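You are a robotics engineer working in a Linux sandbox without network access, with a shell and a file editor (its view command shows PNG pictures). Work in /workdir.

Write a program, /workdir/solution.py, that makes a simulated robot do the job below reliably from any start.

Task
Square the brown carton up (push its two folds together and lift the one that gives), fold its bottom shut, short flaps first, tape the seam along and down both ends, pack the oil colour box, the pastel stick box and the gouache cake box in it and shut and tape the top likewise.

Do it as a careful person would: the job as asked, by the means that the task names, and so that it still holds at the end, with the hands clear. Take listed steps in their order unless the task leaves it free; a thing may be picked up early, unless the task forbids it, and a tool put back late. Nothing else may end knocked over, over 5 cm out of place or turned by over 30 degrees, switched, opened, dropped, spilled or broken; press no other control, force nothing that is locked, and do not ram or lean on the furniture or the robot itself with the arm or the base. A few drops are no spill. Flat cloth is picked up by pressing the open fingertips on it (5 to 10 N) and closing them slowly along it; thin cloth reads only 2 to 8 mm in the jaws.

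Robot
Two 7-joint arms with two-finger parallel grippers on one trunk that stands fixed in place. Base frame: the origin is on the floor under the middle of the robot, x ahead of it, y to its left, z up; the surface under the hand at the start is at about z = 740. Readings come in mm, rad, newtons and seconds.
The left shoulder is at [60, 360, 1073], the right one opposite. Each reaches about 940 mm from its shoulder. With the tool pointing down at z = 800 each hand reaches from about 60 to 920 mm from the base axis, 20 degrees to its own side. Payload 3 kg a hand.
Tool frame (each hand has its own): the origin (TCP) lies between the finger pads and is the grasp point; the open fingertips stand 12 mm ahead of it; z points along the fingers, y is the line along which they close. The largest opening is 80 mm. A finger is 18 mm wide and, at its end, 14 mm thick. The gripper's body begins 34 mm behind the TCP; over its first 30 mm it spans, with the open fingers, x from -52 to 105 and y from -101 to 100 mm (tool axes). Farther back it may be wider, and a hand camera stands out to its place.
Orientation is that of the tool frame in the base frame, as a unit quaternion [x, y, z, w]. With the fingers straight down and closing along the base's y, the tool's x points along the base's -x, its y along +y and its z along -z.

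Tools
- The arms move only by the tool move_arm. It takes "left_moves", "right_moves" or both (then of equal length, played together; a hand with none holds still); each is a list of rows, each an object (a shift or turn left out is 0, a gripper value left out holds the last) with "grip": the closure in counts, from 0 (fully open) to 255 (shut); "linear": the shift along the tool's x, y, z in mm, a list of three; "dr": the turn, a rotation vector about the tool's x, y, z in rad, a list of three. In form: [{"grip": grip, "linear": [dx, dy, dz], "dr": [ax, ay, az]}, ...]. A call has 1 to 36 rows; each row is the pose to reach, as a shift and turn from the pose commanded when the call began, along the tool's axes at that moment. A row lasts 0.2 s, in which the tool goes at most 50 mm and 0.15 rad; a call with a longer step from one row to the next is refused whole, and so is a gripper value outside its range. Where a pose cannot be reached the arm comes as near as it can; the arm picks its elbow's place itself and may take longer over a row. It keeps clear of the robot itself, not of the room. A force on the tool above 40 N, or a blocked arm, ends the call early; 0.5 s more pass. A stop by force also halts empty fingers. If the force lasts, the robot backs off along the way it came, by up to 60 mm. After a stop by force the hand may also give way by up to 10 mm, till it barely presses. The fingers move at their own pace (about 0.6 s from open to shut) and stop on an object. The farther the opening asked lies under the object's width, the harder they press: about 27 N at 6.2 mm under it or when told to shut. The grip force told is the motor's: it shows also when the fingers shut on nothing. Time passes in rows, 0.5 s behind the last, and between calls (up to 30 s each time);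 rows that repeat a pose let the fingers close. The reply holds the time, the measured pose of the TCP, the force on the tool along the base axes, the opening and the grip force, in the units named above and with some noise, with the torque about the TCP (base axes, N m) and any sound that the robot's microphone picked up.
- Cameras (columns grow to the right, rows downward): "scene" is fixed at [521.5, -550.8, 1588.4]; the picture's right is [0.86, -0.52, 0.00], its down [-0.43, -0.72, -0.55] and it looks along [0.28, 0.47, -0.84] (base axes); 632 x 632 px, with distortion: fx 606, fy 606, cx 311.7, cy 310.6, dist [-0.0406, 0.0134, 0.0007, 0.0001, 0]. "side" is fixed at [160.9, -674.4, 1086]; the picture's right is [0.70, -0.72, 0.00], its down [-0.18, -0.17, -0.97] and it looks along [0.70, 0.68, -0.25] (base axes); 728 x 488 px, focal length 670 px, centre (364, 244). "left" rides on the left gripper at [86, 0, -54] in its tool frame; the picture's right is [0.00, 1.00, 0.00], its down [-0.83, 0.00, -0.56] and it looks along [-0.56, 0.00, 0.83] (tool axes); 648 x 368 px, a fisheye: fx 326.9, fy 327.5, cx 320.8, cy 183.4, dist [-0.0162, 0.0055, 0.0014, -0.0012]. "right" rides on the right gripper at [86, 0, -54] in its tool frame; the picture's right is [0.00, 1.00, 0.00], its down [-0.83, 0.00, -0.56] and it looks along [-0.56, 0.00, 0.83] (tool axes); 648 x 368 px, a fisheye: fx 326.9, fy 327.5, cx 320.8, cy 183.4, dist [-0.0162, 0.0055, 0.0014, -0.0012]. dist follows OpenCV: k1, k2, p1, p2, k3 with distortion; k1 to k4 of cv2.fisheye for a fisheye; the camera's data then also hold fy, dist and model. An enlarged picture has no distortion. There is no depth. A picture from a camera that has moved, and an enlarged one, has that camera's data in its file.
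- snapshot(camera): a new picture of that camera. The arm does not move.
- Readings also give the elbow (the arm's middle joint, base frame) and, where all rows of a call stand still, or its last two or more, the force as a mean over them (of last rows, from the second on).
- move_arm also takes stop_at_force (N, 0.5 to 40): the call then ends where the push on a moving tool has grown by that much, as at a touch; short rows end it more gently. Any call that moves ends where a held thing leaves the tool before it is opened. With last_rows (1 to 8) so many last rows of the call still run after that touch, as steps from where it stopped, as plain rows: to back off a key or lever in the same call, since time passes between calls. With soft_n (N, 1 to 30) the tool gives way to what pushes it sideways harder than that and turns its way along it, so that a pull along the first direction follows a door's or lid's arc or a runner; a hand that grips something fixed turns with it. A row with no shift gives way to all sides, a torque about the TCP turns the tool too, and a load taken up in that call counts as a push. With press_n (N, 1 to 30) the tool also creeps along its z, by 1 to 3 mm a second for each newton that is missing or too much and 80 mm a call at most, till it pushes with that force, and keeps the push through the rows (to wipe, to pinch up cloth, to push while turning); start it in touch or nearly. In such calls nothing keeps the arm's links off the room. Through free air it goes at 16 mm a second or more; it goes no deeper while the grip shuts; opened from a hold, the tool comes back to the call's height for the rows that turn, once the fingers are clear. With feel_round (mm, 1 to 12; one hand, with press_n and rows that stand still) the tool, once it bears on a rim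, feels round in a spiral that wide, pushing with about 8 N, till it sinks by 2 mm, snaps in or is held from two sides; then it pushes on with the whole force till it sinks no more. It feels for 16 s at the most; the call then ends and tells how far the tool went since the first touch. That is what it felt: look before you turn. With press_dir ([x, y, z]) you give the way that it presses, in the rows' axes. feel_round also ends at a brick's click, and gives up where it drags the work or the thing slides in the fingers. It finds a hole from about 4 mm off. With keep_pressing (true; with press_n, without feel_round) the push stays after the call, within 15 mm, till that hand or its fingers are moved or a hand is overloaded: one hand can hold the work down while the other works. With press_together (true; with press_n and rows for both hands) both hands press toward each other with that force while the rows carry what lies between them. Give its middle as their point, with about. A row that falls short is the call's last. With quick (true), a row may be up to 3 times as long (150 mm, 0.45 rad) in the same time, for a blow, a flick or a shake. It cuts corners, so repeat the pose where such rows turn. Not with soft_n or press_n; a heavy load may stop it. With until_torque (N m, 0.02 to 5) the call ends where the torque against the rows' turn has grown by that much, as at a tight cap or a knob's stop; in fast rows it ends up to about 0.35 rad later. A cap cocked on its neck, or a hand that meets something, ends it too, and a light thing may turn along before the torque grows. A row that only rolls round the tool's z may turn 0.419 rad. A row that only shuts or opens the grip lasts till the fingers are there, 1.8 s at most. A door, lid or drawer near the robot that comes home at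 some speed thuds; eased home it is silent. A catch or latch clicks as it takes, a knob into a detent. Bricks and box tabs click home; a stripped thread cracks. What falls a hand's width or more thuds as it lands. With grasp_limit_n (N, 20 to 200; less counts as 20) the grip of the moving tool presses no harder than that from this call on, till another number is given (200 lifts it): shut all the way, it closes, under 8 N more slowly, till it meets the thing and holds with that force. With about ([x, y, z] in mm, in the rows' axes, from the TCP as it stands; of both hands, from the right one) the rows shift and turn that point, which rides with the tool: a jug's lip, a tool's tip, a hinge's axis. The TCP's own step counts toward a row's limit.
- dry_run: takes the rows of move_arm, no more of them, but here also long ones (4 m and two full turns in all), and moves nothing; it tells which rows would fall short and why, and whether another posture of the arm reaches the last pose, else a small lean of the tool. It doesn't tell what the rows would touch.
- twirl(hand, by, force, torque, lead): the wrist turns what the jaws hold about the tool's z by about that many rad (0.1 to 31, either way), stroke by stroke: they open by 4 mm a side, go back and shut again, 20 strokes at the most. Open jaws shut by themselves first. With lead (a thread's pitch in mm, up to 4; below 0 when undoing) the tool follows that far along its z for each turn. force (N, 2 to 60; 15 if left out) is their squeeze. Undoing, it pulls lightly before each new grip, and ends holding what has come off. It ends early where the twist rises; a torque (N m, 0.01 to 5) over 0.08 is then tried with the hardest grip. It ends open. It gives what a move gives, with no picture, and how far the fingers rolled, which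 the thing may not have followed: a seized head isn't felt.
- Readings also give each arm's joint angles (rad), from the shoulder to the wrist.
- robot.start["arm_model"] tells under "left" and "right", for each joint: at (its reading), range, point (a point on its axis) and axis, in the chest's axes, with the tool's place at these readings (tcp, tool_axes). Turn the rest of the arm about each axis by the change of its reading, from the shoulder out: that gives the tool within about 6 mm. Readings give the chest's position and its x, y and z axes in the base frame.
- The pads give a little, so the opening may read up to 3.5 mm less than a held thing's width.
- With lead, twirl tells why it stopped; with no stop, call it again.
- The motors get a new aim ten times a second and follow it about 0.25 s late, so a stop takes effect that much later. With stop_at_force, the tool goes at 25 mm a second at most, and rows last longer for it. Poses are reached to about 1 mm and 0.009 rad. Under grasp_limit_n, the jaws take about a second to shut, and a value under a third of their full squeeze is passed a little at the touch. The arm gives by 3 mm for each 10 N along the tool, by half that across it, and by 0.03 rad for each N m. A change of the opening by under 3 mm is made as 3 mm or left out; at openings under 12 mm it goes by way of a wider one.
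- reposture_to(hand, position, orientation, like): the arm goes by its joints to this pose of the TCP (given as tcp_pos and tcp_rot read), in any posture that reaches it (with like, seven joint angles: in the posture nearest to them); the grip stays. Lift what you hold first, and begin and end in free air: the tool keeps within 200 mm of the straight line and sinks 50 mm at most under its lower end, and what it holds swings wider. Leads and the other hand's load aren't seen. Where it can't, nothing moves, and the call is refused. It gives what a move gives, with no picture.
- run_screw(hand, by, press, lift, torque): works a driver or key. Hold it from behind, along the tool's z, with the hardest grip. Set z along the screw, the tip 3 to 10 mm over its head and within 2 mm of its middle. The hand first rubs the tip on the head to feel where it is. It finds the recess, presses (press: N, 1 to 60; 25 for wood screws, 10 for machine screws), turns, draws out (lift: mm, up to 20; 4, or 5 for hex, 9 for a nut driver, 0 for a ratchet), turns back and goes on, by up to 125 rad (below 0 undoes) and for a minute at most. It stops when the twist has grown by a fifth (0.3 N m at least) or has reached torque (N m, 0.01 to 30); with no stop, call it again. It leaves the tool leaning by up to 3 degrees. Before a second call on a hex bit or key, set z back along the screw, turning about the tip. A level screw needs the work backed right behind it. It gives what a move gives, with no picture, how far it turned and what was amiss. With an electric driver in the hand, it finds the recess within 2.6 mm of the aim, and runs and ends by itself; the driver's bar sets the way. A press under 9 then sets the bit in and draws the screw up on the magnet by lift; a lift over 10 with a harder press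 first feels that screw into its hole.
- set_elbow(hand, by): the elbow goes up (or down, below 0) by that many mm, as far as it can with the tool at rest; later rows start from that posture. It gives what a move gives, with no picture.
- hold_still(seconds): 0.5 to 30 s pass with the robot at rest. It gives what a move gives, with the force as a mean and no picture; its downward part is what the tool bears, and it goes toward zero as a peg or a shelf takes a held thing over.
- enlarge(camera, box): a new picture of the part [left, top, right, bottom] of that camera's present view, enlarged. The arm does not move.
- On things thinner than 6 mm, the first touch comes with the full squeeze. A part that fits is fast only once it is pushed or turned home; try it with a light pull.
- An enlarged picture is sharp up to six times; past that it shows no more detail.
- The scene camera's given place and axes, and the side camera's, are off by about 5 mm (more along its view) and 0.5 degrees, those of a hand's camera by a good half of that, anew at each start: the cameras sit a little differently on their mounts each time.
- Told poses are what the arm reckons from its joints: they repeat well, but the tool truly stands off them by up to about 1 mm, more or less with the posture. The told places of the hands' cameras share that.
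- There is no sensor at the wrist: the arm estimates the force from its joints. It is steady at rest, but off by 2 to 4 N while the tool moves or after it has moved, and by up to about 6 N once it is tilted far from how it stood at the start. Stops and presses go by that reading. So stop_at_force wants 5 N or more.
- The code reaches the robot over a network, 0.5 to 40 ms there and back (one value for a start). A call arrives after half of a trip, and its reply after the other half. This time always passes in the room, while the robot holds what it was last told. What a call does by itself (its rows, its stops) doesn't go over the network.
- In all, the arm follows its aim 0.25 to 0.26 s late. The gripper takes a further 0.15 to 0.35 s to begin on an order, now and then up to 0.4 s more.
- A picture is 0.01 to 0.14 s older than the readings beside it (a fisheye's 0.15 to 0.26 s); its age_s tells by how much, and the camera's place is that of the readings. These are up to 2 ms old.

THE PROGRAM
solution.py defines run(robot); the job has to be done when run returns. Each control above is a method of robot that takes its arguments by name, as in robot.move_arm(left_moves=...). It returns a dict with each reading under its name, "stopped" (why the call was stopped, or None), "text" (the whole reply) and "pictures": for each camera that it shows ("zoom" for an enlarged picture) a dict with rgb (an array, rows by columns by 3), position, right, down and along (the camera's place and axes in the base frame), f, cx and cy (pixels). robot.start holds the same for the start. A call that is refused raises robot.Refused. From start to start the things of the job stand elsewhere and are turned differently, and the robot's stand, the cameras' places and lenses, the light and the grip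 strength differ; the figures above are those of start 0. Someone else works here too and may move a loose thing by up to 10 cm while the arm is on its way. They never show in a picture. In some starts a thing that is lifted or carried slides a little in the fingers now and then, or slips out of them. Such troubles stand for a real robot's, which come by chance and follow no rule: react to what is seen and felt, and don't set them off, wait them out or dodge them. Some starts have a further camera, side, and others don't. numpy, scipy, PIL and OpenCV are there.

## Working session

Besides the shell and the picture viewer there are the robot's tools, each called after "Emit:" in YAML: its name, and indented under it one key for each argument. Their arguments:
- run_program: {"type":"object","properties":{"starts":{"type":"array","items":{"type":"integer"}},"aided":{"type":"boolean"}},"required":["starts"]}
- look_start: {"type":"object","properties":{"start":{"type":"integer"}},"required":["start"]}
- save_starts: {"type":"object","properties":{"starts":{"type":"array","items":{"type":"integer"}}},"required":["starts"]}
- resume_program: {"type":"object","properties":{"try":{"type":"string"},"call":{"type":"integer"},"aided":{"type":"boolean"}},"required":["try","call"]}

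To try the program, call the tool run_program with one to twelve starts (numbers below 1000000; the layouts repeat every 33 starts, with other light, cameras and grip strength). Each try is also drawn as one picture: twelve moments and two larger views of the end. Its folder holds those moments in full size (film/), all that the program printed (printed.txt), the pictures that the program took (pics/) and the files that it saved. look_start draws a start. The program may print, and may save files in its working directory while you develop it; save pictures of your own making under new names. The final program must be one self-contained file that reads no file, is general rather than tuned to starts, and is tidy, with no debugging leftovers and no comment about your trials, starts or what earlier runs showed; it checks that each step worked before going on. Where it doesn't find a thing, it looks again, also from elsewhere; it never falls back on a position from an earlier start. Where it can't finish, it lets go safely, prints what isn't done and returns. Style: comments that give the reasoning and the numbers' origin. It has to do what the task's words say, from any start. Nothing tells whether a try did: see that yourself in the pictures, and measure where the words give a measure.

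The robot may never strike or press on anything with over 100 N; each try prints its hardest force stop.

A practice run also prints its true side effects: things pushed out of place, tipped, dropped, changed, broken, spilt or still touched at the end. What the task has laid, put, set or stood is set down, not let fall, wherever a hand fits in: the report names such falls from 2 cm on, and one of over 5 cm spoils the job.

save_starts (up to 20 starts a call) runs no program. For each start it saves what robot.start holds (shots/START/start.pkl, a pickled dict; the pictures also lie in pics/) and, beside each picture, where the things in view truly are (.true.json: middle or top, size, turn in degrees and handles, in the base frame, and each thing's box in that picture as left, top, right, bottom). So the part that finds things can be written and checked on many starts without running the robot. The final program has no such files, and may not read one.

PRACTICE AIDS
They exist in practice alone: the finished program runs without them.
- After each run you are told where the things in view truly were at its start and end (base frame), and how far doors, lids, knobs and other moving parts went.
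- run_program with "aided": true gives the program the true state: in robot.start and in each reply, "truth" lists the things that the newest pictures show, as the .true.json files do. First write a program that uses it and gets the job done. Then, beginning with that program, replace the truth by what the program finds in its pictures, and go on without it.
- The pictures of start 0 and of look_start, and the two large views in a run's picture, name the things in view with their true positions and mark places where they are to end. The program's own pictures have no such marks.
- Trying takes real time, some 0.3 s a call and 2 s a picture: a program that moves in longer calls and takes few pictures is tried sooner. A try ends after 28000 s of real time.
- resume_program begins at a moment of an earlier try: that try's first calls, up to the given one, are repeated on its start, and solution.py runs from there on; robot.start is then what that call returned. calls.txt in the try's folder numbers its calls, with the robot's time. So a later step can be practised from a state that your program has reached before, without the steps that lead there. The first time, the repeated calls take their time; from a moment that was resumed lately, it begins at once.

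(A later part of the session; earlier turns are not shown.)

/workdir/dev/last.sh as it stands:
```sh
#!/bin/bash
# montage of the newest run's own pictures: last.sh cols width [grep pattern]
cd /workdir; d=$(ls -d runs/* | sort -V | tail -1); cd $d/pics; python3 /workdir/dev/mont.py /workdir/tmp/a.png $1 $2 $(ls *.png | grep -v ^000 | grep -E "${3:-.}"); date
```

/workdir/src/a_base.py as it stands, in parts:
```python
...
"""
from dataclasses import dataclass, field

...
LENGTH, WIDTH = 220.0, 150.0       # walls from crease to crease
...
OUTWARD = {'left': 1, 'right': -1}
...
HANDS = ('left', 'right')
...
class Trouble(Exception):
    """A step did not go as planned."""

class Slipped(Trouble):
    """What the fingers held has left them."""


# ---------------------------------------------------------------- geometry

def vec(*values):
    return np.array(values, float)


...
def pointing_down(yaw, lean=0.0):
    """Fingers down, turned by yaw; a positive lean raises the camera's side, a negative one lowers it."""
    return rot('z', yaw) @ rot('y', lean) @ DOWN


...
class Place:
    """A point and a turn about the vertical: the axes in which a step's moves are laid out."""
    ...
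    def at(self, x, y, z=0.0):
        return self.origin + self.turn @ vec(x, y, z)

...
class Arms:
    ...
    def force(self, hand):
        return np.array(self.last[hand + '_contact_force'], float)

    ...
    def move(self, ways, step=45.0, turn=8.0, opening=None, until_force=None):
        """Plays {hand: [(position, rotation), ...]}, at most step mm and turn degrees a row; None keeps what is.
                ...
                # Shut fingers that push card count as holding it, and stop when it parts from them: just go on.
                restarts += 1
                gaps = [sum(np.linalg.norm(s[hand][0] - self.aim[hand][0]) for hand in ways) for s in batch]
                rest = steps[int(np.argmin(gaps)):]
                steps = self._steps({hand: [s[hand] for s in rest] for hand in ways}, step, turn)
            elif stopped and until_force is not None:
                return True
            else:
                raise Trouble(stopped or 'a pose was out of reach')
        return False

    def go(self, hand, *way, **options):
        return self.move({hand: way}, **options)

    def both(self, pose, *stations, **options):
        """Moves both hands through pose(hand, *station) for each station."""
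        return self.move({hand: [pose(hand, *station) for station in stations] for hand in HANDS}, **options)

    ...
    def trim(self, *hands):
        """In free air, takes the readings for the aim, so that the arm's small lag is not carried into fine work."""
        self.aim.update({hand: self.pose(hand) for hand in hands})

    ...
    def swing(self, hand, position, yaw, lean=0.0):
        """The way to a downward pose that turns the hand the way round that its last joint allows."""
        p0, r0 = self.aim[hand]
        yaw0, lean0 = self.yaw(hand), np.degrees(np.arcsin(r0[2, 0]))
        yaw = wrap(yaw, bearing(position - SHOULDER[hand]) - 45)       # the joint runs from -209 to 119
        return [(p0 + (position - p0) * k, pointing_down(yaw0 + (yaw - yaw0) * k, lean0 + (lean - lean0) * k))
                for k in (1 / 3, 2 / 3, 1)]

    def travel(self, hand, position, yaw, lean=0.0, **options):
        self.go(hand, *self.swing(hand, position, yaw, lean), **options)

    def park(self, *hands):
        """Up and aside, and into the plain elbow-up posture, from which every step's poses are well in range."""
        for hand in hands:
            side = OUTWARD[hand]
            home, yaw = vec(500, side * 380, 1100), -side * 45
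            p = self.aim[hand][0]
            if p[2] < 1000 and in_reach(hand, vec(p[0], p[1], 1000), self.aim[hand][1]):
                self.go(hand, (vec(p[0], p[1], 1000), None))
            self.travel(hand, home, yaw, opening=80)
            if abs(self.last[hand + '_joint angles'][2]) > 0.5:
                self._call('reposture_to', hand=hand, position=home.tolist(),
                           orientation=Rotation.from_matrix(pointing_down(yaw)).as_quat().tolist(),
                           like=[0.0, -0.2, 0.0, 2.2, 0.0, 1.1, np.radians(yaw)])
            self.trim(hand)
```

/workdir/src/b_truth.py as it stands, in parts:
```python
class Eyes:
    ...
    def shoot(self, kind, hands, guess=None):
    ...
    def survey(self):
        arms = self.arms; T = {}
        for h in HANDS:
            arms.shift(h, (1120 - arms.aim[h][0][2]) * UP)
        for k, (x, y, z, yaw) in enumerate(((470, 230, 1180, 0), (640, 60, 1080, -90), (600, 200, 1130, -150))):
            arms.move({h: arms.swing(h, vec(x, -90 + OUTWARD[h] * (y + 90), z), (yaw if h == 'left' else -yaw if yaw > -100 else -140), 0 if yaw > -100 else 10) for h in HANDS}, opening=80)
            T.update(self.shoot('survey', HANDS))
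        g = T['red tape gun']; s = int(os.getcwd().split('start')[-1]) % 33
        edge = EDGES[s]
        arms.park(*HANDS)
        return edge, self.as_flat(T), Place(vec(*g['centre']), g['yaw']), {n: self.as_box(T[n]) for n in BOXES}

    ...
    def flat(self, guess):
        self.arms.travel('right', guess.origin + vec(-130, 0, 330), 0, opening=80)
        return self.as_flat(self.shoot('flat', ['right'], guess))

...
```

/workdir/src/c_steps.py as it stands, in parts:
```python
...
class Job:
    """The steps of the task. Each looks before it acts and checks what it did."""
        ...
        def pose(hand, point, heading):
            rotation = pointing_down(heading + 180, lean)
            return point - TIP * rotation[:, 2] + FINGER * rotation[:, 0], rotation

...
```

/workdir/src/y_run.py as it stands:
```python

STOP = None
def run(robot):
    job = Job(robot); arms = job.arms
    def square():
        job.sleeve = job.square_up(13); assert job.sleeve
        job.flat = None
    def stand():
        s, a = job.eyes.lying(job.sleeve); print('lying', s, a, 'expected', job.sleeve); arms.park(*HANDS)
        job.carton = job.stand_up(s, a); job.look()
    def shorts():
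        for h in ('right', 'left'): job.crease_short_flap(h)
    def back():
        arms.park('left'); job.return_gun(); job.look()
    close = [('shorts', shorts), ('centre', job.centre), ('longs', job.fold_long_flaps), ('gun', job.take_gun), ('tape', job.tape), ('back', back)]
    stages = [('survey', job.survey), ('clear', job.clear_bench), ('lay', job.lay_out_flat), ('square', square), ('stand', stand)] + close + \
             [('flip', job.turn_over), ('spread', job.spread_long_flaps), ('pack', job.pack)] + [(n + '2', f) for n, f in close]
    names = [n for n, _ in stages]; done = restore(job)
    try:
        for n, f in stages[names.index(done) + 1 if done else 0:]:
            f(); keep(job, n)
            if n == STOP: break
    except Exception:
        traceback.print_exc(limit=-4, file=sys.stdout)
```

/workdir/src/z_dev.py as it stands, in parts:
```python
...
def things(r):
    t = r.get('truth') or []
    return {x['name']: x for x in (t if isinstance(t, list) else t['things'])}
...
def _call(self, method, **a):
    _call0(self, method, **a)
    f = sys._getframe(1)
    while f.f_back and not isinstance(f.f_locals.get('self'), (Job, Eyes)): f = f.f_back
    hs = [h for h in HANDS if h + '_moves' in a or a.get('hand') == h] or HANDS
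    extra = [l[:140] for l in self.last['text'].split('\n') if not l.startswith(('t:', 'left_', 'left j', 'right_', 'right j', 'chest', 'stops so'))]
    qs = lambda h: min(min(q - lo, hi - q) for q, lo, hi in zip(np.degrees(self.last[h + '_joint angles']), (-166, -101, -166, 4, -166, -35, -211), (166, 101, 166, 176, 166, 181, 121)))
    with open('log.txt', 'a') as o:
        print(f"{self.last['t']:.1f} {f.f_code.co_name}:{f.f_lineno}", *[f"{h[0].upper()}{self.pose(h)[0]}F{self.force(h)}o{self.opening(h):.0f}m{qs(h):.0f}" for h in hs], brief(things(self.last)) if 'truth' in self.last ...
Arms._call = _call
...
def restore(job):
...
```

```bash
cd /workdir && cat dev/env.py dev/kin.py dev/cam.py dev/mont.py; nproc; free -g
```

```text
import pickle,json,glob,sys
for f in ['lib0','kin','cam']: exec(open(f'/workdir/dev/{f}.py').read())
def start(s): return pickle.load(open(f'/workdir/shots/{s}/start.pkl','rb'))
class Kin:
    def __init__(s, start, h):
        m=start['arm_model'][h]
        C=np.array(start['chest axes'],float).T; c=np.array(start['chest position'],float)
        s.at=np.array(m['at']); s.lo,s.hi=np.array(m['range']).T
        s.pt=np.array(m['point'])@C.T+c; s.ax=np.array([unit(a) for a in m['axis']])@C.T
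        s.p0=C@np.array(m['tcp'])+c
        s.R0=Rot.from_matrix(C@np.array(m['tool_axes']).T).as_matrix()
    def fk(s,q):
        Rs=Rot.from_rotvec(s.ax*(np.asarray(q)-s.at)[:,None]).as_matrix()
        R=np.eye(3); t=np.zeros(3); P=np.zeros((7,3)); W=np.zeros((7,3))
        for i in range(7):
            P[i]=R@s.pt[i]+t; W[i]=R@s.ax[i]
            R=R@Rs[i]; t=P[i]-R@s.pt[i]
        return R@s.p0+t, R@s.R0, P, W
    def ik(s,p,R,q0,it=60,margin=0.03):
        q=np.array(q0,float)
        for k in range(it):
            pp,RR,P,W=s.fk(q)
            e=np.r_[(p-pp)/300, Rot.from_matrix(R@RR.T).as_rotvec()]
            if np.linalg.norm(e)<1e-3: return q,0.
            J=np.vstack([np.cross(W,pp-P).T/300,W.T])
            n=np.linalg.norm(e)
            if n>0.4: e=e*0.4/n
            free=np.ones(7)
            for _ in range(3):
                Jf=J*free
                dq=Jf.T@np.linalg.solve(Jf@Jf.T+1e-3*np.eye(6),e)
                bad=((q+dq>s.hi-margin)&(dq>0))|((q+dq<s.lo+margin)&(dq<0))
                if not bad.any(): break
                free[bad]=0
            q=np.clip(q+dq,s.lo+margin,s.hi-margin)
        return q,n*300
def project(c,P):
    P=np.asarray(P,float); d=P-np.asarray(c['position'])
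    x=d@np.asarray(c['right']); y=d@np.asarray(c['down']); z=d@np.asarray(c['along'])
    fy=c.get('fy',c['f']); k=c.get('dist')
    if c.get('model')=='fisheye':
        r=np.hypot(x,y)+1e-9; th=np.arctan2(r,z); t2=th*th
        g=th*(1+t2*(k[0]+t2*(k[1]+t2*(k[2]+t2*k[3]))))/r
        u,v=x*g,y*g
    else:
        z=np.maximum(z,1e-3); u,v=x/z,y/z
        if k is not None:
            r2=np.minimum(u*u+v*v,2); g=1+r2*(k[0]+r2*(k[1]+r2*k[4]))
            u,v=u*g+2*k[2]*u*v+k[3]*(r2+2*u*u), v*g+k[2]*(r2+2*v*v)+2*k[3]*u*v
    return np.stack([c['f']*u+c['cx'],fy*v+c['cy']],-1)
def ortho(c,o,ex,ey,w,h,res=1.):
    # picture of the plane through o: columns along ex, rows along ey, centred on o
    j,i=np.meshgrid((np.arange(int(w/res))+.5)*res-w/2,(np.arange(int(h/res))+.5)*res-h/2)
    uv=project(c,np.asarray(o,float)+j[...,None]*np.asarray(ex,float)+i[...,None]*np.asarray(ey,float)).astype(np.float32)
    return cv2.remap(c['rgb'],uv[...,0],uv[...,1],cv2.INTER_LINEAR)
def loadpic(f):
    import json
    c=json.load(open(f+'.json')); c['rgb']=np.array(Image.open(f+'.png').convert('RGB')); return c
def grid(im,w,h,res,stepmm=10,off=(0,0)):
    im=im.copy()
    for x in np.arange(np.ceil((off[0]-w/2)/stepmm)*stepmm,off[0]+w/2,stepmm):
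        X=int(round((x-off[0]+w/2)/res-.5)); cv2.line(im,(X,0),(X,im.shape[0]),(0,255,255) if x%50==0 else (90,140,140),1)
        if x%50==0 or stepmm<10 and x%10==0: cv2.putText(im,str(int(x)),(X+2,12),0,0.4,(255,255,0))
    for y in np.arange(np.ceil((off[1]-h/2)/stepmm)*stepmm,off[1]+h/2,stepmm):
        Y=int(round((y-off[1]+h/2)/res-.5)); cv2.line(im,(0,Y),(im.shape[1],Y),(0,255,255) if y%50==0 else (90,140,140),1)
        if y%50==0 or stepmm<10 and y%10==0: cv2.putText(im,str(int(y)),(2,Y-2),0,0.4,(255,255,0))
    return im
def campose(pos, along, right):
    a=unit(along); r=unit(np.asarray(right,float)-a*np.dot(right,a)); d=np.cross(a,r)
    Ct=np.column_stack([[0,1,0],unit([-0.827,0,-0.562]),unit([-0.562,0,0.827])])
    R=np.column_stack([r,d,a])@Ct.T
    return np.asarray(pos,float)-R@A(86,0,-54), R
import sys
from PIL import Image, ImageDraw
# usage: mont.py out cols width files...
out,cols,w=sys.argv[1],int(sys.argv[2]),int(sys.argv[3]); fs=sys.argv[4:]
ims=[Image.open(f).convert('RGB') for f in fs]
ims=[i.resize((w,int(i.height*w/i.width)),Image.LANCZOS) for i in ims]
rows=[ims[i:i+cols] for i in range(0,len(ims),cols)]
H=sum(max(i.height for i in r) for r in rows)
W=Image.new('RGB',(cols*w,H)); y=0; k=0
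for r in rows:
    for j,i in enumerate(r):
        W.paste(i,(j*w,y)); ImageDraw.Draw(W).text((j*w+3,y+3),fs[k].split('/')[-1][:-4],fill=(255,255,0)); k+=1
    y+=max(i.height for i in r)
W.save(out); print(W.size)
2
               total        used        free      shared  buff/cache   available
Mem:               3           0           3           0           0           3
Swap:              0           0           0
```

```bash
cd /workdir && dev/last.sh 2 648 "left|right"
```

```text
(1296, 1104)
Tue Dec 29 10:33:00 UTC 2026
```

View /workdir/tmp/a.png

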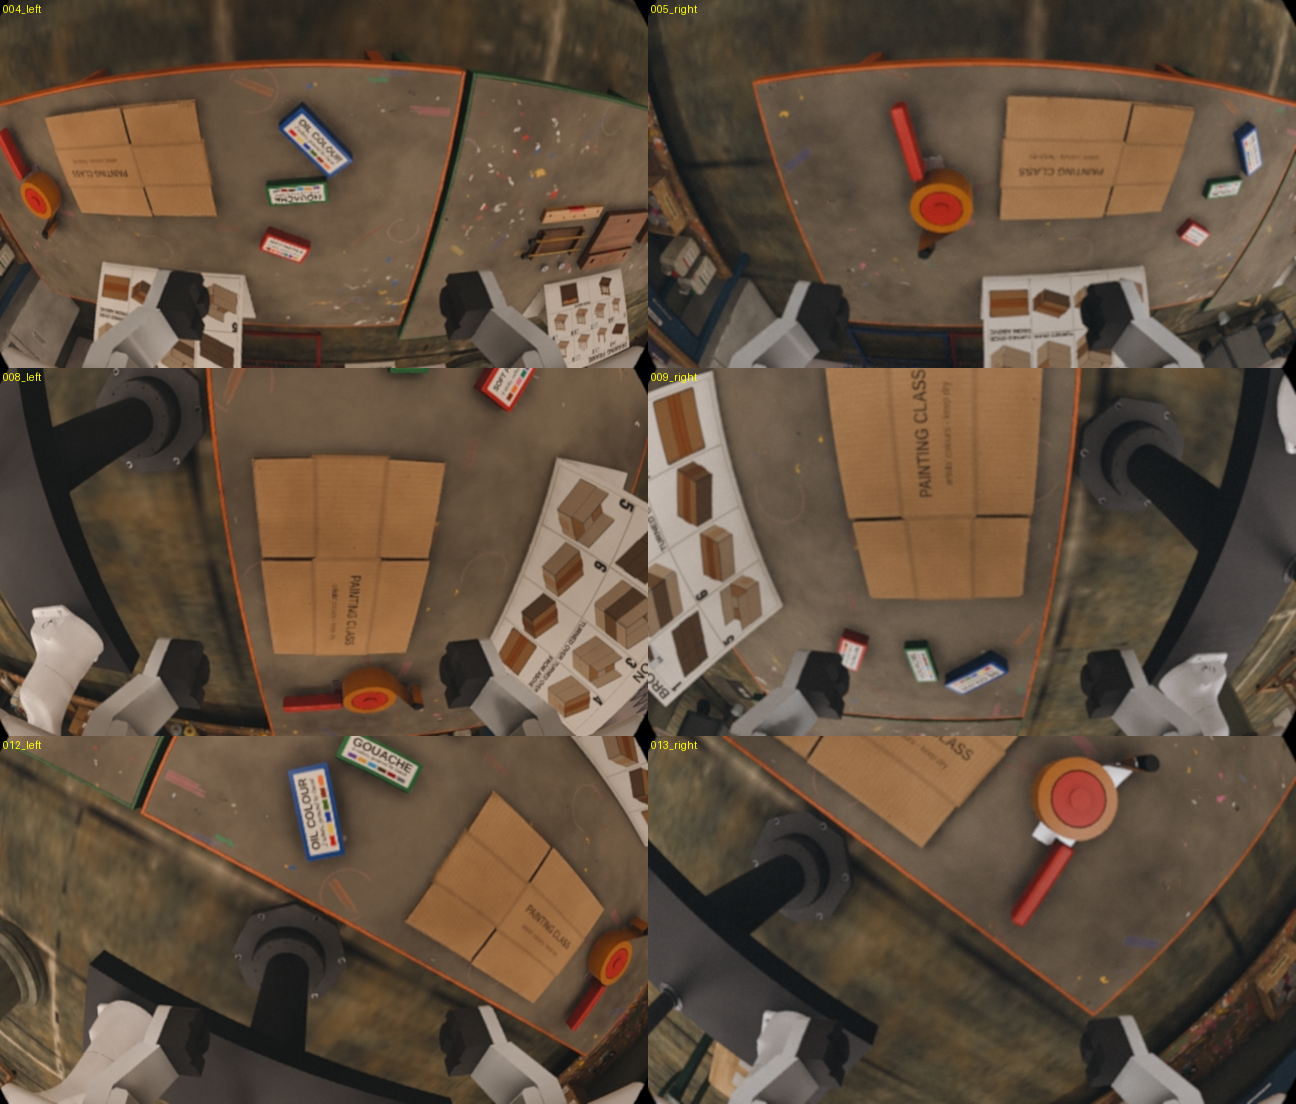

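```bash
cd /workdir && python3 - <<'E'
import re
p='src/a_base.py'; s=open(p).read()
s=s.replace('''class Slipped(Trouble):
    """What the fingers held has left them."""
''','''class Slipped(Trouble):
    """What the fingers held has left them."""


class OutOfReach(Trouble):
    """An arm came to the end of a joint's range."""
''')
s=s.replace('''                raise Trouble(stopped or 'a pose was out of reach')''','''                raise Trouble(stopped) if stopped else OutOfReach('a pose was out of reach')''')
i=s.index('    def travel(')
s=s[:i]+'''    def travel(self, hand, position, yaw, lean=0.0, **options):
        try:
            self.go(hand, *self.swing(hand, position, yaw, lean), **options)
        except OutOfReach:
            self.park(hand)
            self.go(hand, *self.swing(hand, position, yaw, lean), **options)

    def park(self, *hands):
        """Up and aside, and into the plain elbow-up posture, from which every step's poses are well in range."""
        for hand in hands:
            side = OUTWARD[hand]
            home, yaw = vec(500, side * 380, 1100), -side * 45
            p = self.aim[hand][0]
            # What is left undone here by a joint at its end, the change of posture makes up for.
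            with suppress(OutOfReach):
                self.go(hand, (vec(p[0], p[1], max(p[2], 1000)), None))
            with suppress(OutOfReach):
                self.go(hand, *self.swing(hand, home, yaw), opening=None if self.holding[hand] else 80)
            if np.linalg.norm(self.aim[hand][0] - home) > 1 or abs(self.last[hand + '_joint angles'][2]) > 0.4:
                self._call('reposture_to', hand=hand, position=home.tolist(),
                           orientation=Rotation.from_matrix(pointing_down(yaw)).as_quat().tolist(),
                           like=[0.0, -0.2, 0.0, 2.2, 0.0, 1.1, np.radians(yaw)])
                self.trim(hand)
'''
s=s.replace('from dataclasses import','from contextlib import suppress\nfrom dataclasses import')
open(p,'w').write(s)
p='src/b_truth.py'; s=open(p).read()
i=s.index('        for k, (x, y, z, yaw) in'); j=s.index("        g = T['red tape gun']")
s=s[:i]+'''        for x, y, z, yaw in ((520, 170, 1100, 55), (470, 320, 1180, 0), (640, 170, 1080, -90)):
            arms.move({h: arms.swing(h, vec(x, -90 + OUTWARD[h] * y, z), OUTWARD[h] * yaw) for h in HANDS}, opening=80)
            T.update(self.shoot('survey', HANDS))
'''+s[j:]
open(p,'w').write(s)
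p='src/z_dev.py'; s=open(p).read()
s=s.replace('''*extra, file=o)''','''*extra, *[np.degrees(self.last[h + '_joint angles']).astype(int) for h in hs if qs(h) < 15], file=o)''')
open(p,'w').write(s)
E
dev/m stand
```

```text
(no output)
```

Emit:
run_program:
  starts: [23]
  aided: true

```text
start 23: the program ran to its end; ended at 131 s after 91 calls; force stops 0; side effects: none; picture: runs/044_start23/film.png
truly, at the start (base frame, mm): brown carton middle [675.0, -85.0, 742.0], turned -90.0 degrees; oil colour box middle [626.0, 223.0, 755.0], turned 42.0 degrees; brown carton inside top [633.0, -85.0, 818.0], turned -90.0 degrees; pastel stick box middle [867.0, 157.0, 753.0], turned 64.0 degrees; gouache cake box middle [730.0, 188.0, 751.0], turned -84.0 degrees; brown carton back bottom flap middle [589.0, -235.0, 751.0], turned to 0.0 degrees (shut 90.0, open 0.0); brown carton front bottom flap middle [589.0, -85.0, 742.0], turned to 0.0 degrees (shut 90.0, open 0.0); brown carton back wall middle [675.0, -235.0, 751.0], turned to 178.0 degrees (shut 90.0, open 0.0); brown carton right bottom flap middle [593.0, -270.0, 744.0], turned to -0.0 degrees (shut 90.0, open 0.0); brown carton left bottom flap middle [593.0, -50.0, 748.0], turned to 0.0 degrees (shut 90.0, open 0.0); brown carton right wall middle [675.0, -270.0, 744.0], turned to 2.0 degrees (shut 90.0, open 0.0); brown carton left wall middle [675.0, -50.0, 748.0], turned to 2.0 degrees (shut 90.0, open 0.0); brown carton back top flap middle [761.0, -235.0, 751.0], turned to 0.0 degrees (shut 90.0, open 0.0); brown carton front top flap middle [761.0, -85.0, 742.0], turned to 0.0 degrees (shut 90.0, open 0.0); brown carton right top flap middle [757.0, -270.0, 744.0],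 turned to -0.0 degrees (shut 90.0, open 0.0); brown carton left top flap middle [757.0, -50.0, 748.0], turned to 0.0 degrees (shut 90.0, open 0.0)
truly, at the end (base frame, mm): brown carton middle [660.0, 51.0, 742.0], turned -88.0 degrees; oil colour box middle [584.0, 254.0, 755.0], turned 0.0 degrees; brown carton inside top [618.0, 50.0, 819.0], turned -88.0 degrees; pastel stick box middle [582.0, 359.0, 753.0], turned 0.0 degrees; gouache cake box middle [726.0, 255.0, 751.0], turned 0.0 degrees; red tape gun middle [704.0, -466.0, 769.0], turned 10.0 degrees; brown carton right bottom flap middle [585.0, -137.0, 744.0], turned to -0.1 degrees (shut 90.0, open 0.0)
truly, parts that move: brown carton back bottom flap turns from 90 (shut) to 0 (open) degrees: 0 at the start, 0 to 0.1 on the way, 0.1 at the end; brown carton front bottom flap turns from 90 (shut) to 0 (open) degrees: 0 at the start, 0 to 0 on the way, -0 at the end; brown carton back wall turns from 90 (shut) to 0 (open) degrees: 178 at the start, 178 to 178 on the way, 178 at the end; brown carton right bottom flap turns from 90 (shut) to 0 (open) degrees: -0 at the start, -0.1 to -0 on the way, -0.1 at the end; brown carton left bottom flap turns from 90 (shut) to 0 (open) degrees: 0 at the start, 0 to 0.1 on the way, 0.1 at the end; brown carton right wall turns from 90 (shut) to 0 (open) degrees: 2 at the start, 2 to 2 on the way, 2 at the end; brown carton left wall turns from 90 (shut) to 0 (open) degrees: 2 at the start, 2 to 2 on the way, 2 at the end; brown carton back top flap turns from 90 (shut) to 0 (open) degrees: 0 at the start, 0 to 0 on the way, 0 at the end
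== survey at t=17.4
== clear at t=96.2
== lay at t=109.0
Traceback (most recent call last):
  File "solution.py", line 998, in run
    f(); keep(job, n)
    ~^^
  File "solution.py", line 983, in square
    job.sleeve = job.square_up(13); assert job.sleeve
                                           ^^^^^^^^^^
AssertionError
```

```bash
cd /workdir; dev/lg 044 . 100 230
```

```text
1.2 survey:290 L[507.9 256.9 1120.2]F[1.3 -0.1 0.3]o80m46 C[675 -85 742] y-90.0 t0 phi2 b -0 0 0 0 t -0 0 0 0
2.1 survey:290 R[575.4 -169. 1119.4]F[-0.1 0.2 0.6]o80m63 C[675 -85 742] y-90.0 t0 phi2 b -0 0 0 0 t -0 0 0 0
4.4 survey:292 L[519.7 79.9 1099.9]F[1.1 -0.6 -0.2]o80m35 R[520.2 -260.3 1099.7]F[2.3 1.6 0.3]o80m46 C[675 -85 742] y-90.0 t0 phi2 b -0 0 0 0 t -0 0 0 nan
6.7 survey:292 L[469.3 230.6 1179.6]F[-0.2 -0.5 0.2]o80m49 R[470.7 -410.3 1180.1]F[-0.5 2.9 1.3]o80m47 C[675 -85 742] y-90.0 t0 phinan b nan nan nan nan t nan nan nan nan
10.4 survey:292 L[640. 80.3 1079.9]F[-0.5 -0.9 0.8]o80m81 R[640.5 -260.1 1079.9]F[-0.5 2.9 1.3]o80m67 C[675 -85 742] y-90.0 t0 phi2 b -0 0 0 0 t -0 0 0 nan
11.9 survey:296 L[639.9 80.3 1080.]F[-0.4 -1. 0.9]o80m81 C[675 -85 742] y-90.0 t0 phi2 b -0 0 0 0 t -0 0 0 nan
15.0 survey:296 L[500.8 379.9 1099.9]F[-0.4 -0.9 2.]o80m41 C[675 -85 742] y-90.0 t0 phi2 b -0 0 0 0 t -0 nan 0 0
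15.7 survey:296 R[640.3 -260.2 1080.]F[-0.9 2.4 0.2]o80m67 C[675 -85 742] y-90.0 t0 phi2 b -0 0 0 0 t -0 nan 0 0
17.4 survey:296 R[499.7 -380.1 1099.7]F[0.8 0.5 -0.3]o80m40 C[675 -85 742] y-90.0 t0 phi2 b -0 nan 0 nan t nan nan nan nan
21.1 pick:415 L[625.9 224.2 866.9]F[1.7 -1.9 -0.1]o72m55 C[675 -85 742] y-90.0 t0 phi2 b -0 0 0 0 t nan 0 nan 0
22.2 pick:424 L[626.1 223.3 799.7]F[-0.3 0. 1.4]o72m57 C[675 -85 742] y-90.0 t0 phi2 b -0 0 0 0 t nan 0 nan 0
24.0 pick:425 L[625.8 223.4 766.7]F[0.4 0.2 1.2]o72m58 C[675 -85 742] y-90.0 t0 phi2 b -0 0 0 0 t nan 0 nan 0
26.1 pick:426 L[625.8 223.3 766.9]F[-0.2 0.8 1.6]o51m58 C[675 -85 742] y-90.0 t0 phi2 b -0 0 0 0 t nan 0 nan 0
28.2 pick:430 L[626.5 222.4 816.8]F[1.3 0.1 -0.4]o51m56 C[675 -85 742] y-90.0 t0 phi2 b -0 0 0 0 t nan 0 nan 0
29.9 shelve:465 L[584.9 254.7 817.8]F[-0.1 -0.6 -1.2]o51m46 C[675 -85 742] y-90.0 t0 phi2 b -0 0 0 0 t nan 0 nan 0
30.9 shelve:466 L[584.7 254.1 779.]F[0.1 -1.3 -1.1]o51m48 C[675 -85 742] y-90.0 t0 phi2 b -0 0 0 0 t nan 0 nan 0
32.0 release:441 L[584.3 253.9 767.6]F[0.1 -1.3 -1.6]o51m48 C[675 -85 742] y-90.0 t0 phi2 b -0 0 0 0 t nan 0 nan 0
33.1 release:443 L[584.3 254. 767.7]F[0.5 -1.5 -0.4]o66m48 C[675 -85 742] y-90.0 t0 phi2 b -0 0 0 0 t nan 0 nan 0
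34.2 shelve:472 L[584.2 253.7 870.6]F[0.3 0.7 0.2]o80m46 C[675 -85 742] y-90.0 t0 phi2 b -0 0 0 0 t nan 0 nan 0
37.5 pick:415 L[729.8 186.5 858.7]F[0. -0.4 1.3]o64m61 C[675 -85 742] y-90.0 t0 phi2 b -0 0 0 0 t nan 0 0 0
38.6 pick:424 L[730.9 188.8 790.6]F[0.1 0. 1.5]o64m54 C[675 -85 742] y-90.0 t0 phi2 b -0 0 0 0 t nan 0 0 0
40.4 pick:425 L[730. 189. 758.4]F[-0.4 -0.1 2.8]o64m51 C[675 -85 742] y-90.0 t0 phi2 b -0 0 0 0 t nan 0 0 0
42.3 pick:426 L[730.6 188.9 758.9]F[0.1 0. 2.5]o41m50 C[675 -85 742] y-90.0 t0 phi2 b -0 0 0 0 t nan 0 0 0
43.6 pick:430 L[730. 189. 809.3]F[0.2 0. 0.4]o40m56 C[675 -85 742] y-90.0 t0 phi2 b -0 0 0 0 t nan 0 0 0
46.5 shelve:465 L[725.4 256.2 809.]F[-0.2 0.1 0.4]o40m57 C[675 -85 742] y-90.0 t0 phi2 b -0 0 0 0 t nan 0 nan 0
47.5 shelve:466 L[725.4 255.8 770.8]F[-0.8 1.3 1.]o40m53 C[675 -85 742] y-90.0 t0 phi2 b -0 0 0 0 t nan 0 nan 0
48.6 release:441 L[725.2 255.6 759.]F[0.1 0.7 1.3]o40m51 C[675 -85 742] y-90.0 t0 phi2 b -0 0 0 0 t nan 0 nan 0
49.9 release:443 L[725.1 255.6 758.9]F[0.3 0.7 1.9]o58m51 C[675 -85 742] y-90.0 t0 phi2 b -0 0 0 0 t nan 0 nan 0
51.0 shelve:472 L[724.8 256. 869.8]F[0.1 -0.3 1.]o80m63 C[675 -85 742] y-90.0 t0 phi2 b -0 0 0 0 t nan 0 nan 0
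51.7 draw_nearer:506 R[500. -379.7 1099.9]F[0.4 2.5 1.8]o80m41 C[675 -85 742] y-90.0 t0 phi2 b -0 0 0 0 t nan 0 nan 0
52.8 draw_nearer:506 R[500. -379.7 1100.]F[0.5 2.5 1.8]o80m41 C[675 -85 742] y-90.0 t0 phi2 b -0 0 0 0 t nan 0 nan 0
58.7 draw_nearer:508 L[799.1 174.5 876.7]F[0.1 1.5 2.]o80m44 C[675 -85 742] y-90.0 t0 phi2 b -0 0 0 0 t nan 0 0 0
60.2 draw_nearer:512 L[866.1 158.2 806.]F[0.4 1.1 0.1]o56m36 C[675 -85 742] y-90.0 t0 phi2 b -0 0 0 0 t nan 0 0 0
61.6 draw_nearer:515 L[866.6 157.3 780.9]F[0.8 1.9 4.5]o28m34 C[675 -85 742] y-90.0 t0 phi2 b -0 0 0 0 t nan 0 0 0
63.7 draw_nearer:516 L[765.5 130.5 780.7]F[1.9 1.8 6.6]o3m20 C[675 -85 742] y-90.0 t0 phinan b -0 0 0 0 t -0 0 0 0
64.6 draw_nearer:517 L[764.1 130.4 811.5]F[-0.1 2.1 1.3]o3m23 C[675 -85 742] y-90.0 t0 phinan b -0 0 0 0 t -0 0 0 0
65.7 draw_nearer:518 L[697.4 147.1 876.3]F[0. 0. 0.5]o79m51 C[675 -85 742] y-90.0 t0 phi2 b -0 0 0 0 t nan 0 0 0
68.8 pick:415 L[777.1 130.6 863.6]F[-0.1 -0.4 0.6]o71m50 C[675 -85 742] y-90.0 t0 phi2 b -0 0 0 0 t nan 0 0 0
70.0 pick:424 L[777.4 130.2 795.1]F[0.6 0.4 1.5]o71m43 C[675 -85 742] y-90.0 t0 phinan b -0 0 0 0 t -0 0 0 0
71.7 pick:425 L[777.2 129.7 763.3]F[0.8 -1. 0.6]o71m40 C[675 -85 742] y-90.0 t0 phinan b -0 0 0 0 t -0 0 0 0
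73.8 pick:426 L[777. 129.7 763.2]F[0.9 -0.9 0.5]o50m40 C[675 -85 742] y-90.0 t0 phinan b -0 0 0 0 t -0 0 0 0
75.3 pick:430 L[776.9 129.6 812.4]F[1.1 -0.3 0.8]o38m45 C[675 -85 742] y-90.0 t0 phinan b -0 0 0 0 t -0 0 0 0 stopped in row 4 (left hand): the held thing left the tool; the commanded pose is now the measured one
76.4 pick:434 L[776.9 129.6 812.4]F[1.1 -0.2 0.7]o70m45 C[675 -85 742] y-90.0 t0 phinan b -0 0 0 0 t -0 0 0 0
77.3 pick:435 L[777.1 130.8 861.7]F[-0.1 -1.2 0.9]o70m50 C[675 -85 742] y-90.0 t0 phi2 b -0 0 0 0 t nan 0 0 0
78.5 pick:415 L[776.4 129.8 862.9]F[0.1 -1.2 1.6]o70m50 C[675 -85 742] y-90.0 t0 phi2 b -0 0 0 0 t nan 0 0 0
79.6 pick:424 L[777.6 130.7 795.3]F[-0.3 -0.4 1.3]o70m43 C[675 -85 742] y-90.0 t0 phinan b -0 0 0 0 t -0 0 0 0
81.3 pick:425 L[777.5 130.9 763.5]F[0.7 0. 0.5]o70m39 C[675 -85 742] y-90.0 t0 phinan b -0 0 0 0 t -0 0 0 0
83.3 pick:426 L[777.2 130.9 762.8]F[0.5 0.3 0.3]o50m39 C[675 -85 742] y-90.0 t0 phinan b -0 0 0 0 t -0 0 0 0
84.6 pick:430 L[777.3 131.3 813.]F[1.6 2. -2.]o50m45 C[675 -85 742] y-90.0 t0 phinan b -0 0 0 0 t -0 0 0 0
86.9 shelve:465 L[583.4 359.4 814.1]F[0.9 1. -2.2]o50m39 C[675 -85 742] y-90.0 t0 phi2 b -0 0 0 nan t nan 0 nan nan
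87.8 shelve:466 L[583.9 360. 776.3]F[1.4 1.7 -0.2]o50m40 C[675 -85 742] y-90.0 t0 phi2 b -0 0 0 0 t nan 0 nan nan
88.9 release:441 L[583.5 359.5 764.2]F[1.8 1. -0.4]o50m40 C[675 -85 742] y-90.0 t0 phi2 b -0 0 0 0 t nan 0 nan nan
89.8 release:443 L[583.6 359.6 764.3]F[1.7 1.3 0.4]o64m40 C[675 -85 742] y-90.0 t0 phi2 b -0 0 0 0 t nan 0 nan nan
90.9 shelve:472 L[583.4 358.6 871.2]F[0.6 -0.6 0.2]o80m36 C[675 -85 742] y-90.0 t0 phi2 b -0 0 0 nan t nan nan nan nan
92.0 clear_bench:529 L[583.7 358. 1001.1]F[0.6 -0.4 -0.4]o80m32 C[675 -85 742] y-90.0 t0 phi2 b -0 nan 0 nan t nan nan nan nan
96.2 clear_bench:529 L[499.6 377.5 1102.]F[0.1 0.7 -0.1]o80m41 C[675 -85 742] y-90.0 t0 phi2 b -0 nan 0 nan t nan nan nan nan
98.6 flat:314 R[544.5 -161.4 1068.8]F[0. 1.6 3.]o80m53 C[675 -85 742] y-90.0 t0 phi2 b -0 0 0 0 t -0 0 0 0
101.7 lay_out_flat:549 R[674.1 -161.5 798.9]F[-0.5 1.8 1.8]o80m62 C[675 -85 742] y-90.0 t0 phi2 b -0 0 0 0 t -0 0 0 0
103.0 lay_out_flat:552 R[675.9 -159.4 764.2]F[-3.5 -0.8 12.5]o80m57 C[676 -85 742] y-90.0 t0 phi2 b -0 0 0 0 t -0 0 0 0
105.7 lay_out_flat:555 R[661.1 -12.7 763.9]F[0. -4. 10.9]o80m51 C[661 51 742] y-88.0 t0 phi2 b -0 0 0 0 t -0 -0 0 0
106.6 lay_out_flat:557 R[659.6 -12.4 818.5]F[-1.3 2.3 1.2]o80m57 C[661 51 742] y-88.0 t0 phi2 b -0 0 0 0 t -0 -0 0 0
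109.0 flat:314 R[529.8 -13. 1070.2]F[0.6 -0.1 2.]o80m65 C[661 51 742] y-88.0 t0 phi2 b -0 0 0 0 t -0 -0 0 0
111.3 square_up:585 L[655.4 186.2 823.1]F[0.2 -0.3 0.2]o39m65 C[661 51 742] y-88.0 t0 phi2 b -0 0 0 0 t -0 -0 0 0
114.2 square_up:585 R[671.7 -234.8 822.4]F[0.3 3.2 1.5]o37m66 C[661 51 742] y-88.0 t0 phi2 b -0 0 0 0 t -0 -0 0 0
115.1 square_up:587 L[656.9 186.9 772.9]F[-1.3 0. 1.9]o37m59 R[671.6 -234.8 772.1]F[0.5 2.3 1.6]o37m61 C[661 51 742] y-88.0 t0 phi2 b -0 0 0 0 t -0 -0 0 0
116.2 square_up:588 L[656.6 187.5 752.6]F[-0.6 0. 1.2]o37m56 R[671.9 -234.6 752.]F[-1. 2. 2.4]o37m59 C[661 51 742] y-88.0 t0 phi2 b -0 0 0 0 t -0 -0 0 0
118.0 square_up:589 L[658.6 169.7 752.2]F[-0.8 19.6 2.6]o37m56 R[671.3 -217.3 752.2]F[-0.8 -17.7 3.7]o37m58 C[661 51 742] y-88.0 t0 phi2 b -0 0 0 0 t -0 -0 0 0
120.0 square_up:590 L[658.6 170.9 797.1]F[-0.8 15.8 -0.6]o37m61 R[671.3 -216.2 794.2]F[1.2 -14.3 0.7]o37m64 C[662 52 785] y-88.0 t0 phi2 b -0 0 0 0 t -0 -0 0 0
124.3 square_up:598 L[656.4 186.6 823.1]F[0.1 0.8 0.7]o37m65 R[671. -234.8 821.1]F[0.3 3.1 1.6]o37m65 C[660 51 742] y-88.0 t0 phi2 b -0 0 0 -0 t -0 -0 0 0
125.8 square_up:599 L[656.1 186.5 1000.8]F[1.9 0.2 1.2]o37m69 C[660 51 742] y-88.0 t0 phi2 b -0 0 0 nan t -0 -0 0 0
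127.5 square_up:599 L[499.6 379. 1099.3]F[0.9 -1.4 -0.6]o80m41 C[660 51 742] y-88.0 t0 phi2 b -0 nan 0 -0 t -0 -0 0 0
128.8 square_up:599 R[670.2 -235.3 999.]F[0.6 0.6 0.7]o37m68 C[660 51 742] y-88.0 t0 phi2 b -0 0 0 -0 t -0 nan 0 0
130.7 square_up:599 R[497.9 -380.8 1097.9]F[0.9 1. 1.3]o80m40 C[660 51 742] y-88.0 t0 phinan b -0 nan nan nan t nan nan nan nan
```

```bash
cd /workdir && cat dev/sq.py; ls runs; grep -n "def run" -A40 runs/020_*/solution.py | tail -60; head -c 3500 runs/020_*/printed.txt
```

```text
def updown(yaw): return Rz(yaw)@DOWN
def wrap(a,c=0,per=360): return (a-c+per/2)%per-per/2+c
def cs(d): return np.cos(np.radians(d)),np.sin(np.radians(d))
def look(b,cam,P,half=60):
    c=b.snap(cam); u=project(c,P); b.zoom(cam,[u[0]-half,u[1]-half,u[0]+half,u[1]+half])
def square(b,xc,y0):
    yc=y0-110; yr=y0-260; Z=743.6
    RL=updown(-90); RR=updown(90)
    yl=y0+110+3; yR=yr-3
    def lp(phi,tau,ahead,inter):
        c,sn=cs(phi); R=Rx(-tau)@RL
        corner=A(xc,yc+220*c,Z+220*sn)+3.6*R[:,0]
        return corner-R[:,2]*ahead+R[:,0]*(9-inter),R
    def rf(i,z=753): return A(xc,yR-9.5+i,z),RR
    b.go(left=[lp(0,0,9.4,13)],right=[rf(13)],step=5,tag='squeeze')
    b.go(left=[lp(*a) for a in ((4,0,9,13),(8,0,9,12),(16,0,9,6),(28,0,9,4),(36,0,9,4))],right=[rf(i) for i in (13,12,6,4,4)],step=10,tag=None); fs(b,'cracked')
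    b.go(left=[lp(*a) for a in ((28,0,9,3),(16,0,9,2),(8,0,9,0),(3,0,9,-12))],right=[rf(i) for i in (3,2,0,-10)],step=12,tag=None); fs(b,'rest')
    b.go(left=[lp(1,0,9,-40)],right=[rf(-10,800),rf(16,800),rf(16,775)],tag=None)
    b.go(right=[rf(16,760)],step=6,tag=None); fs(b,'pressed')
    look(b,'side',A(xc,yl,760),100)
    R=Rx(-20)@RL
    b.go(left=[(A(xc,yl+30,756),R),(A(xc,yl+4,756),R)],step=10,tag=None); fs(b,'under')
    b.go(right=[rf(16,790),rf(-10,790),rf(-10),rf(0)],step=15,tag=None); fs(b,'block')
    look(b,'side',A(xc,yl,760),100)
003_start0
004_start0
005_start0
006_start13
007_start13
008_start13
009_start13
010_start23
011_start23
012_start23
013_start23
014_start23
015_start23
016_start23
017_start23
018_start23
019_start23
020_start23
021_start23
022_start23
023_start23
024_start23
025_start23
026_start23
027_start23
028_start23
029_start23
030_start23
031_start23
032_start23
033_start23
034_start23
035_start23
036_start23
037_start23
038_start23
039_start23
040_start23
041_start23
042_start23
043_start23
044_start23
204:def run(robot):
205-    b=Bot(robot); b.snap('side')
206-    X=661; yb=-16
207-    def pose(a,c,i):
208-        bl=max(0,c-28); br=max(0,a-28)
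209-        a=np.radians(a); c=np.radians(c)
210-        RL=Rx(-bl)@Rz(-90)@DOWN; RR=Rx(br)@Rz(90)@DOWN
211-        Lf=A(X,yb+220*np.cos(a),743.5+220*np.sin(a)); Rf=A(X,yb-150*np.cos(c),743.5+150*np.sin(c))
212-        u=unit(Lf-Rf)
213-        return (Lf+RL@A(12,0,-9.5)-u*i,RL),(Rf+RR@A(12,0,-6)+u*i,RR)
214-    def sym(th):
215-        t=np.radians(th); d=np.sqrt(220**2+150**2+2*220*150*np.cos(t))
216-        a=np.degrees(np.arcsin(150*np.sin(t)/d)); return a,th-a
217-    def go(L,tag,step=10):
218-        P=[pose(*l) for l in L]; b.go(left=[p[0] for p in P],right=[p[1] for p in P],step=step,tag=None); fs(b,tag)
219-    go([(0,1,13)],'sq',5)
220-    go([(4,1,13),(8,6,10),(*sym(30),6),(*sym(60),4),(*sym(90),3)],'90')
221-    go([(*sym(105),2)],'105')
222-    go([(*sym(120),2)],'120')
223-    go([(*sym(130),2)],'130')
224-    b.snap('side')
225-    b.wait(2); fs(b,'held')
226-    for i in (-5,-12,-20,-28,-36,-45,-55,-70):
227-        go([(*sym(130),i)],f'i{i}',5)
228-    b.wait(3); fs(b,'rest'); b.snap('side')
  sq Lp[661.3 212.  753.4] F[-2.7 20.5  3.1] Rp[ 662.3 -174.9  751.8] F[ -1.8 -18.2   5.3] C[662.0, 93.0, 742.0] t0 rw2.0 
  90 Lp[661.1 177.2 871.3] F[-0.1  4.3  1.4] Rp[ 661.1 -110.9  871.6] F[-1.1 -1.6  2.9] C[661.0, 73.0, 803.0] t34 rw92.1 
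  105 Lp[661.2 167.5 882.2] F[0.2 3.4 0.9] Rp[660.3 -86.9 884.3] F[ 1.4 -0.2  0.8] C[661.0, 67.0, 810.0] t38 rw107.2 
  120 Lp[661.2 160.7 887.5] F[0.8 4.8 0.3] Rp[661.3 -57.1 893.3] F[ 1.8 -1.8  0.9] C[662.0, 63.0, 814.0] t41 rw122.7 
  130 Lp[660.6 157.3 888.7] F[-0.2  6.8 -0.8] Rp[660.9 -34.6 896.1] F[ 0.3 -1.7  2.3] C[662.0, 61.0, 815.0] t42 rw133.1 
  held Lp[661.1 156.9 888.5] F[-0.1  6.  -0.9] Rp[660.7 -34.6 895.9] F[ 0.2 -1.3  2.3] C[662.0, 60.0, 815.0] t42 rw133.2 
  i-5 Lp[661.3 164.6 888.4] F[ 0.5  5.8 -0.5] Rp[660.8 -41.3 895.5] F[ 0.7 -0.6  2.3] C[662.0, 68.0, 815.0] t42 rw127.6 
  i-12 Lp[660.9 170.5 888.4] F[ 0.6  5.3 -1. ] Rp[660.8 -48.9 895.8] F[1.1 0.2 1.9] C[661.0, 74.0, 815.0] t42 rw122.2 
  i-20 Lp[661.5 178.7 888.2] F[ 0.3  5.  -0.4] Rp[660.9 -56.4 895.3] F[0.9 1.5 1.1] C[662.0, 82.0, 815.0] t42 rw115.4 
  i-28 Lp[661.2 187.2 888.2] F[ 0.2  5.4 -0.8] Rp[661.1 -64.2 895.6] F[ 0.7 -0.4  2.3] C[662.0, 90.0, 815.0] t42 rw106.8 
  i-36 Lp[661.6 194.8 888.3] F[-0.4  3.8  0.5] Rp[661.  -71.4 895.5] F[0.1 1.4 1.3] C[662.0, 97.0, 812.0] t40 rw61.4 
  i-45 Lp[661.2 204.3 888.4] F[-0.1  4.1  1. ] Rp[661.3 -81.5 895.7] F[0.3 1.1 1.1] C[662.0, 126.0, 742.0] t0 rw63.7 
  i-55 Lp[661.3 213.4 888.5] F[-0.6  3.8  0.7] Rp[660.8 -91.6 896.2] F[0.7 1.8 0.9] C[662.0, 126.0, 742.0] t0 rw63.7 
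  i-70 Lp[661.2 229.  888.5] F[-0.1  4.3  0.5] Rp[ 660.5 -106.6  896.1] F[2.4 1.3 0.7] C[662.0, 126.0, 742.0] t0 rw63.7 
  rest Lp[661.4 229.  888.4] F[-0.4  4.5  0.1] Rp[ 660.6 -106.6  896. ] F[2.4 1.2 0.7] C[662.0, 126.0, 742.0] t0 rw63.7 
```

```bash
cd /workdir && cat > dev/m <<'E'
#!/bin/bash
# m [stop stage] [experiment file] : aided build
cd /workdir/src; cat a_base.py b_truth.py c_steps.py z_dev.py y_run.py ${2:+../$2} | sed "s/^STOP = None/STOP = '${1:-}'/" > ../solution.py; python3 -m py_compile ../solution.py
E
cat > dev/callat <<'E'
#!/bin/bash
# callat run stage : last call of a stage
cd /workdir; d=$(ls -d runs/${1}_* | tail -1); t=$(grep "== $2 at" $d/printed.txt | sed 's/.*t=//'); echo $d t=$t; grep -B1 -A1 -F " $t" $d/calls.txt | cut -c1-100
E
chmod +x dev/callat; dev/callat 044 lay; head -5 runs/044*/calls.txt | cut -c1-200
cat > dev/x1.py <<'E'

def run(robot):
    job = Job(robot); arms = job.arms; restore(job); self = job
    crease = Place(self.flat.at(0, (WIDTH - LENGTH) / 2, 3.5), self.flat.yaw)
    def finger(hand, zl, zr, press, h=9.5):
        rotation = pointing_down(-90 * OUTWARD[hand])
        p = vec(0, 220 + 12 - press, zl + h) if hand == 'left' else vec(0, -150 - 12 + press, zr + 9)
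        return crease.pose(p, rotation)
    def st(tag):
        T = things(arms.last); print(tag, 'F', arms.force('left'), arms.force('right'), 'z', arms.pose('left')[0], arms.pose('right')[0], T['brown carton right wall']['now'], T['brown carton']['centre'], T['brown carton']['tilt'])
        return T['brown carton right wall']['now']
    for hand in HANDS: arms.travel(hand, finger(hand, 70, 70, -14)[0], crease.yaw - 90 * OUTWARD[hand], opening=37)
    arms.trim(*HANDS)
    for s in (10, 13, 16, 19, 22):
        arms.both(finger, (15, 15, -14)); arms.both(finger, (0, 0, -14), step=8); st('before')
        arms.both(finger, (0, 0, s), step=5); st(f's{s}')
        for zl, zr in ((5, 0), (9, 1), (14, 3), (20, 4), (26, 4)):
            arms.both(finger, (zl, zr, s), step=3)
            if st(f'  {zl} {zr}') > 4: return
        arms.both(finger, (0, 0, s - 4), (0, 0, -14), step=8)
E
dev/m "" dev/x1.py
```

```text
runs/044_start23 t=109.0
78 106.6 s move_arm
79 109.0 s move_arm
80 109.0 s snapshot
81 111.3 s move_arm
1 1.2 s move_arm
2 2.1 s move_arm
3 4.4 s move_arm
4 4.4 s snapshot
5 4.4 s snapshot
```

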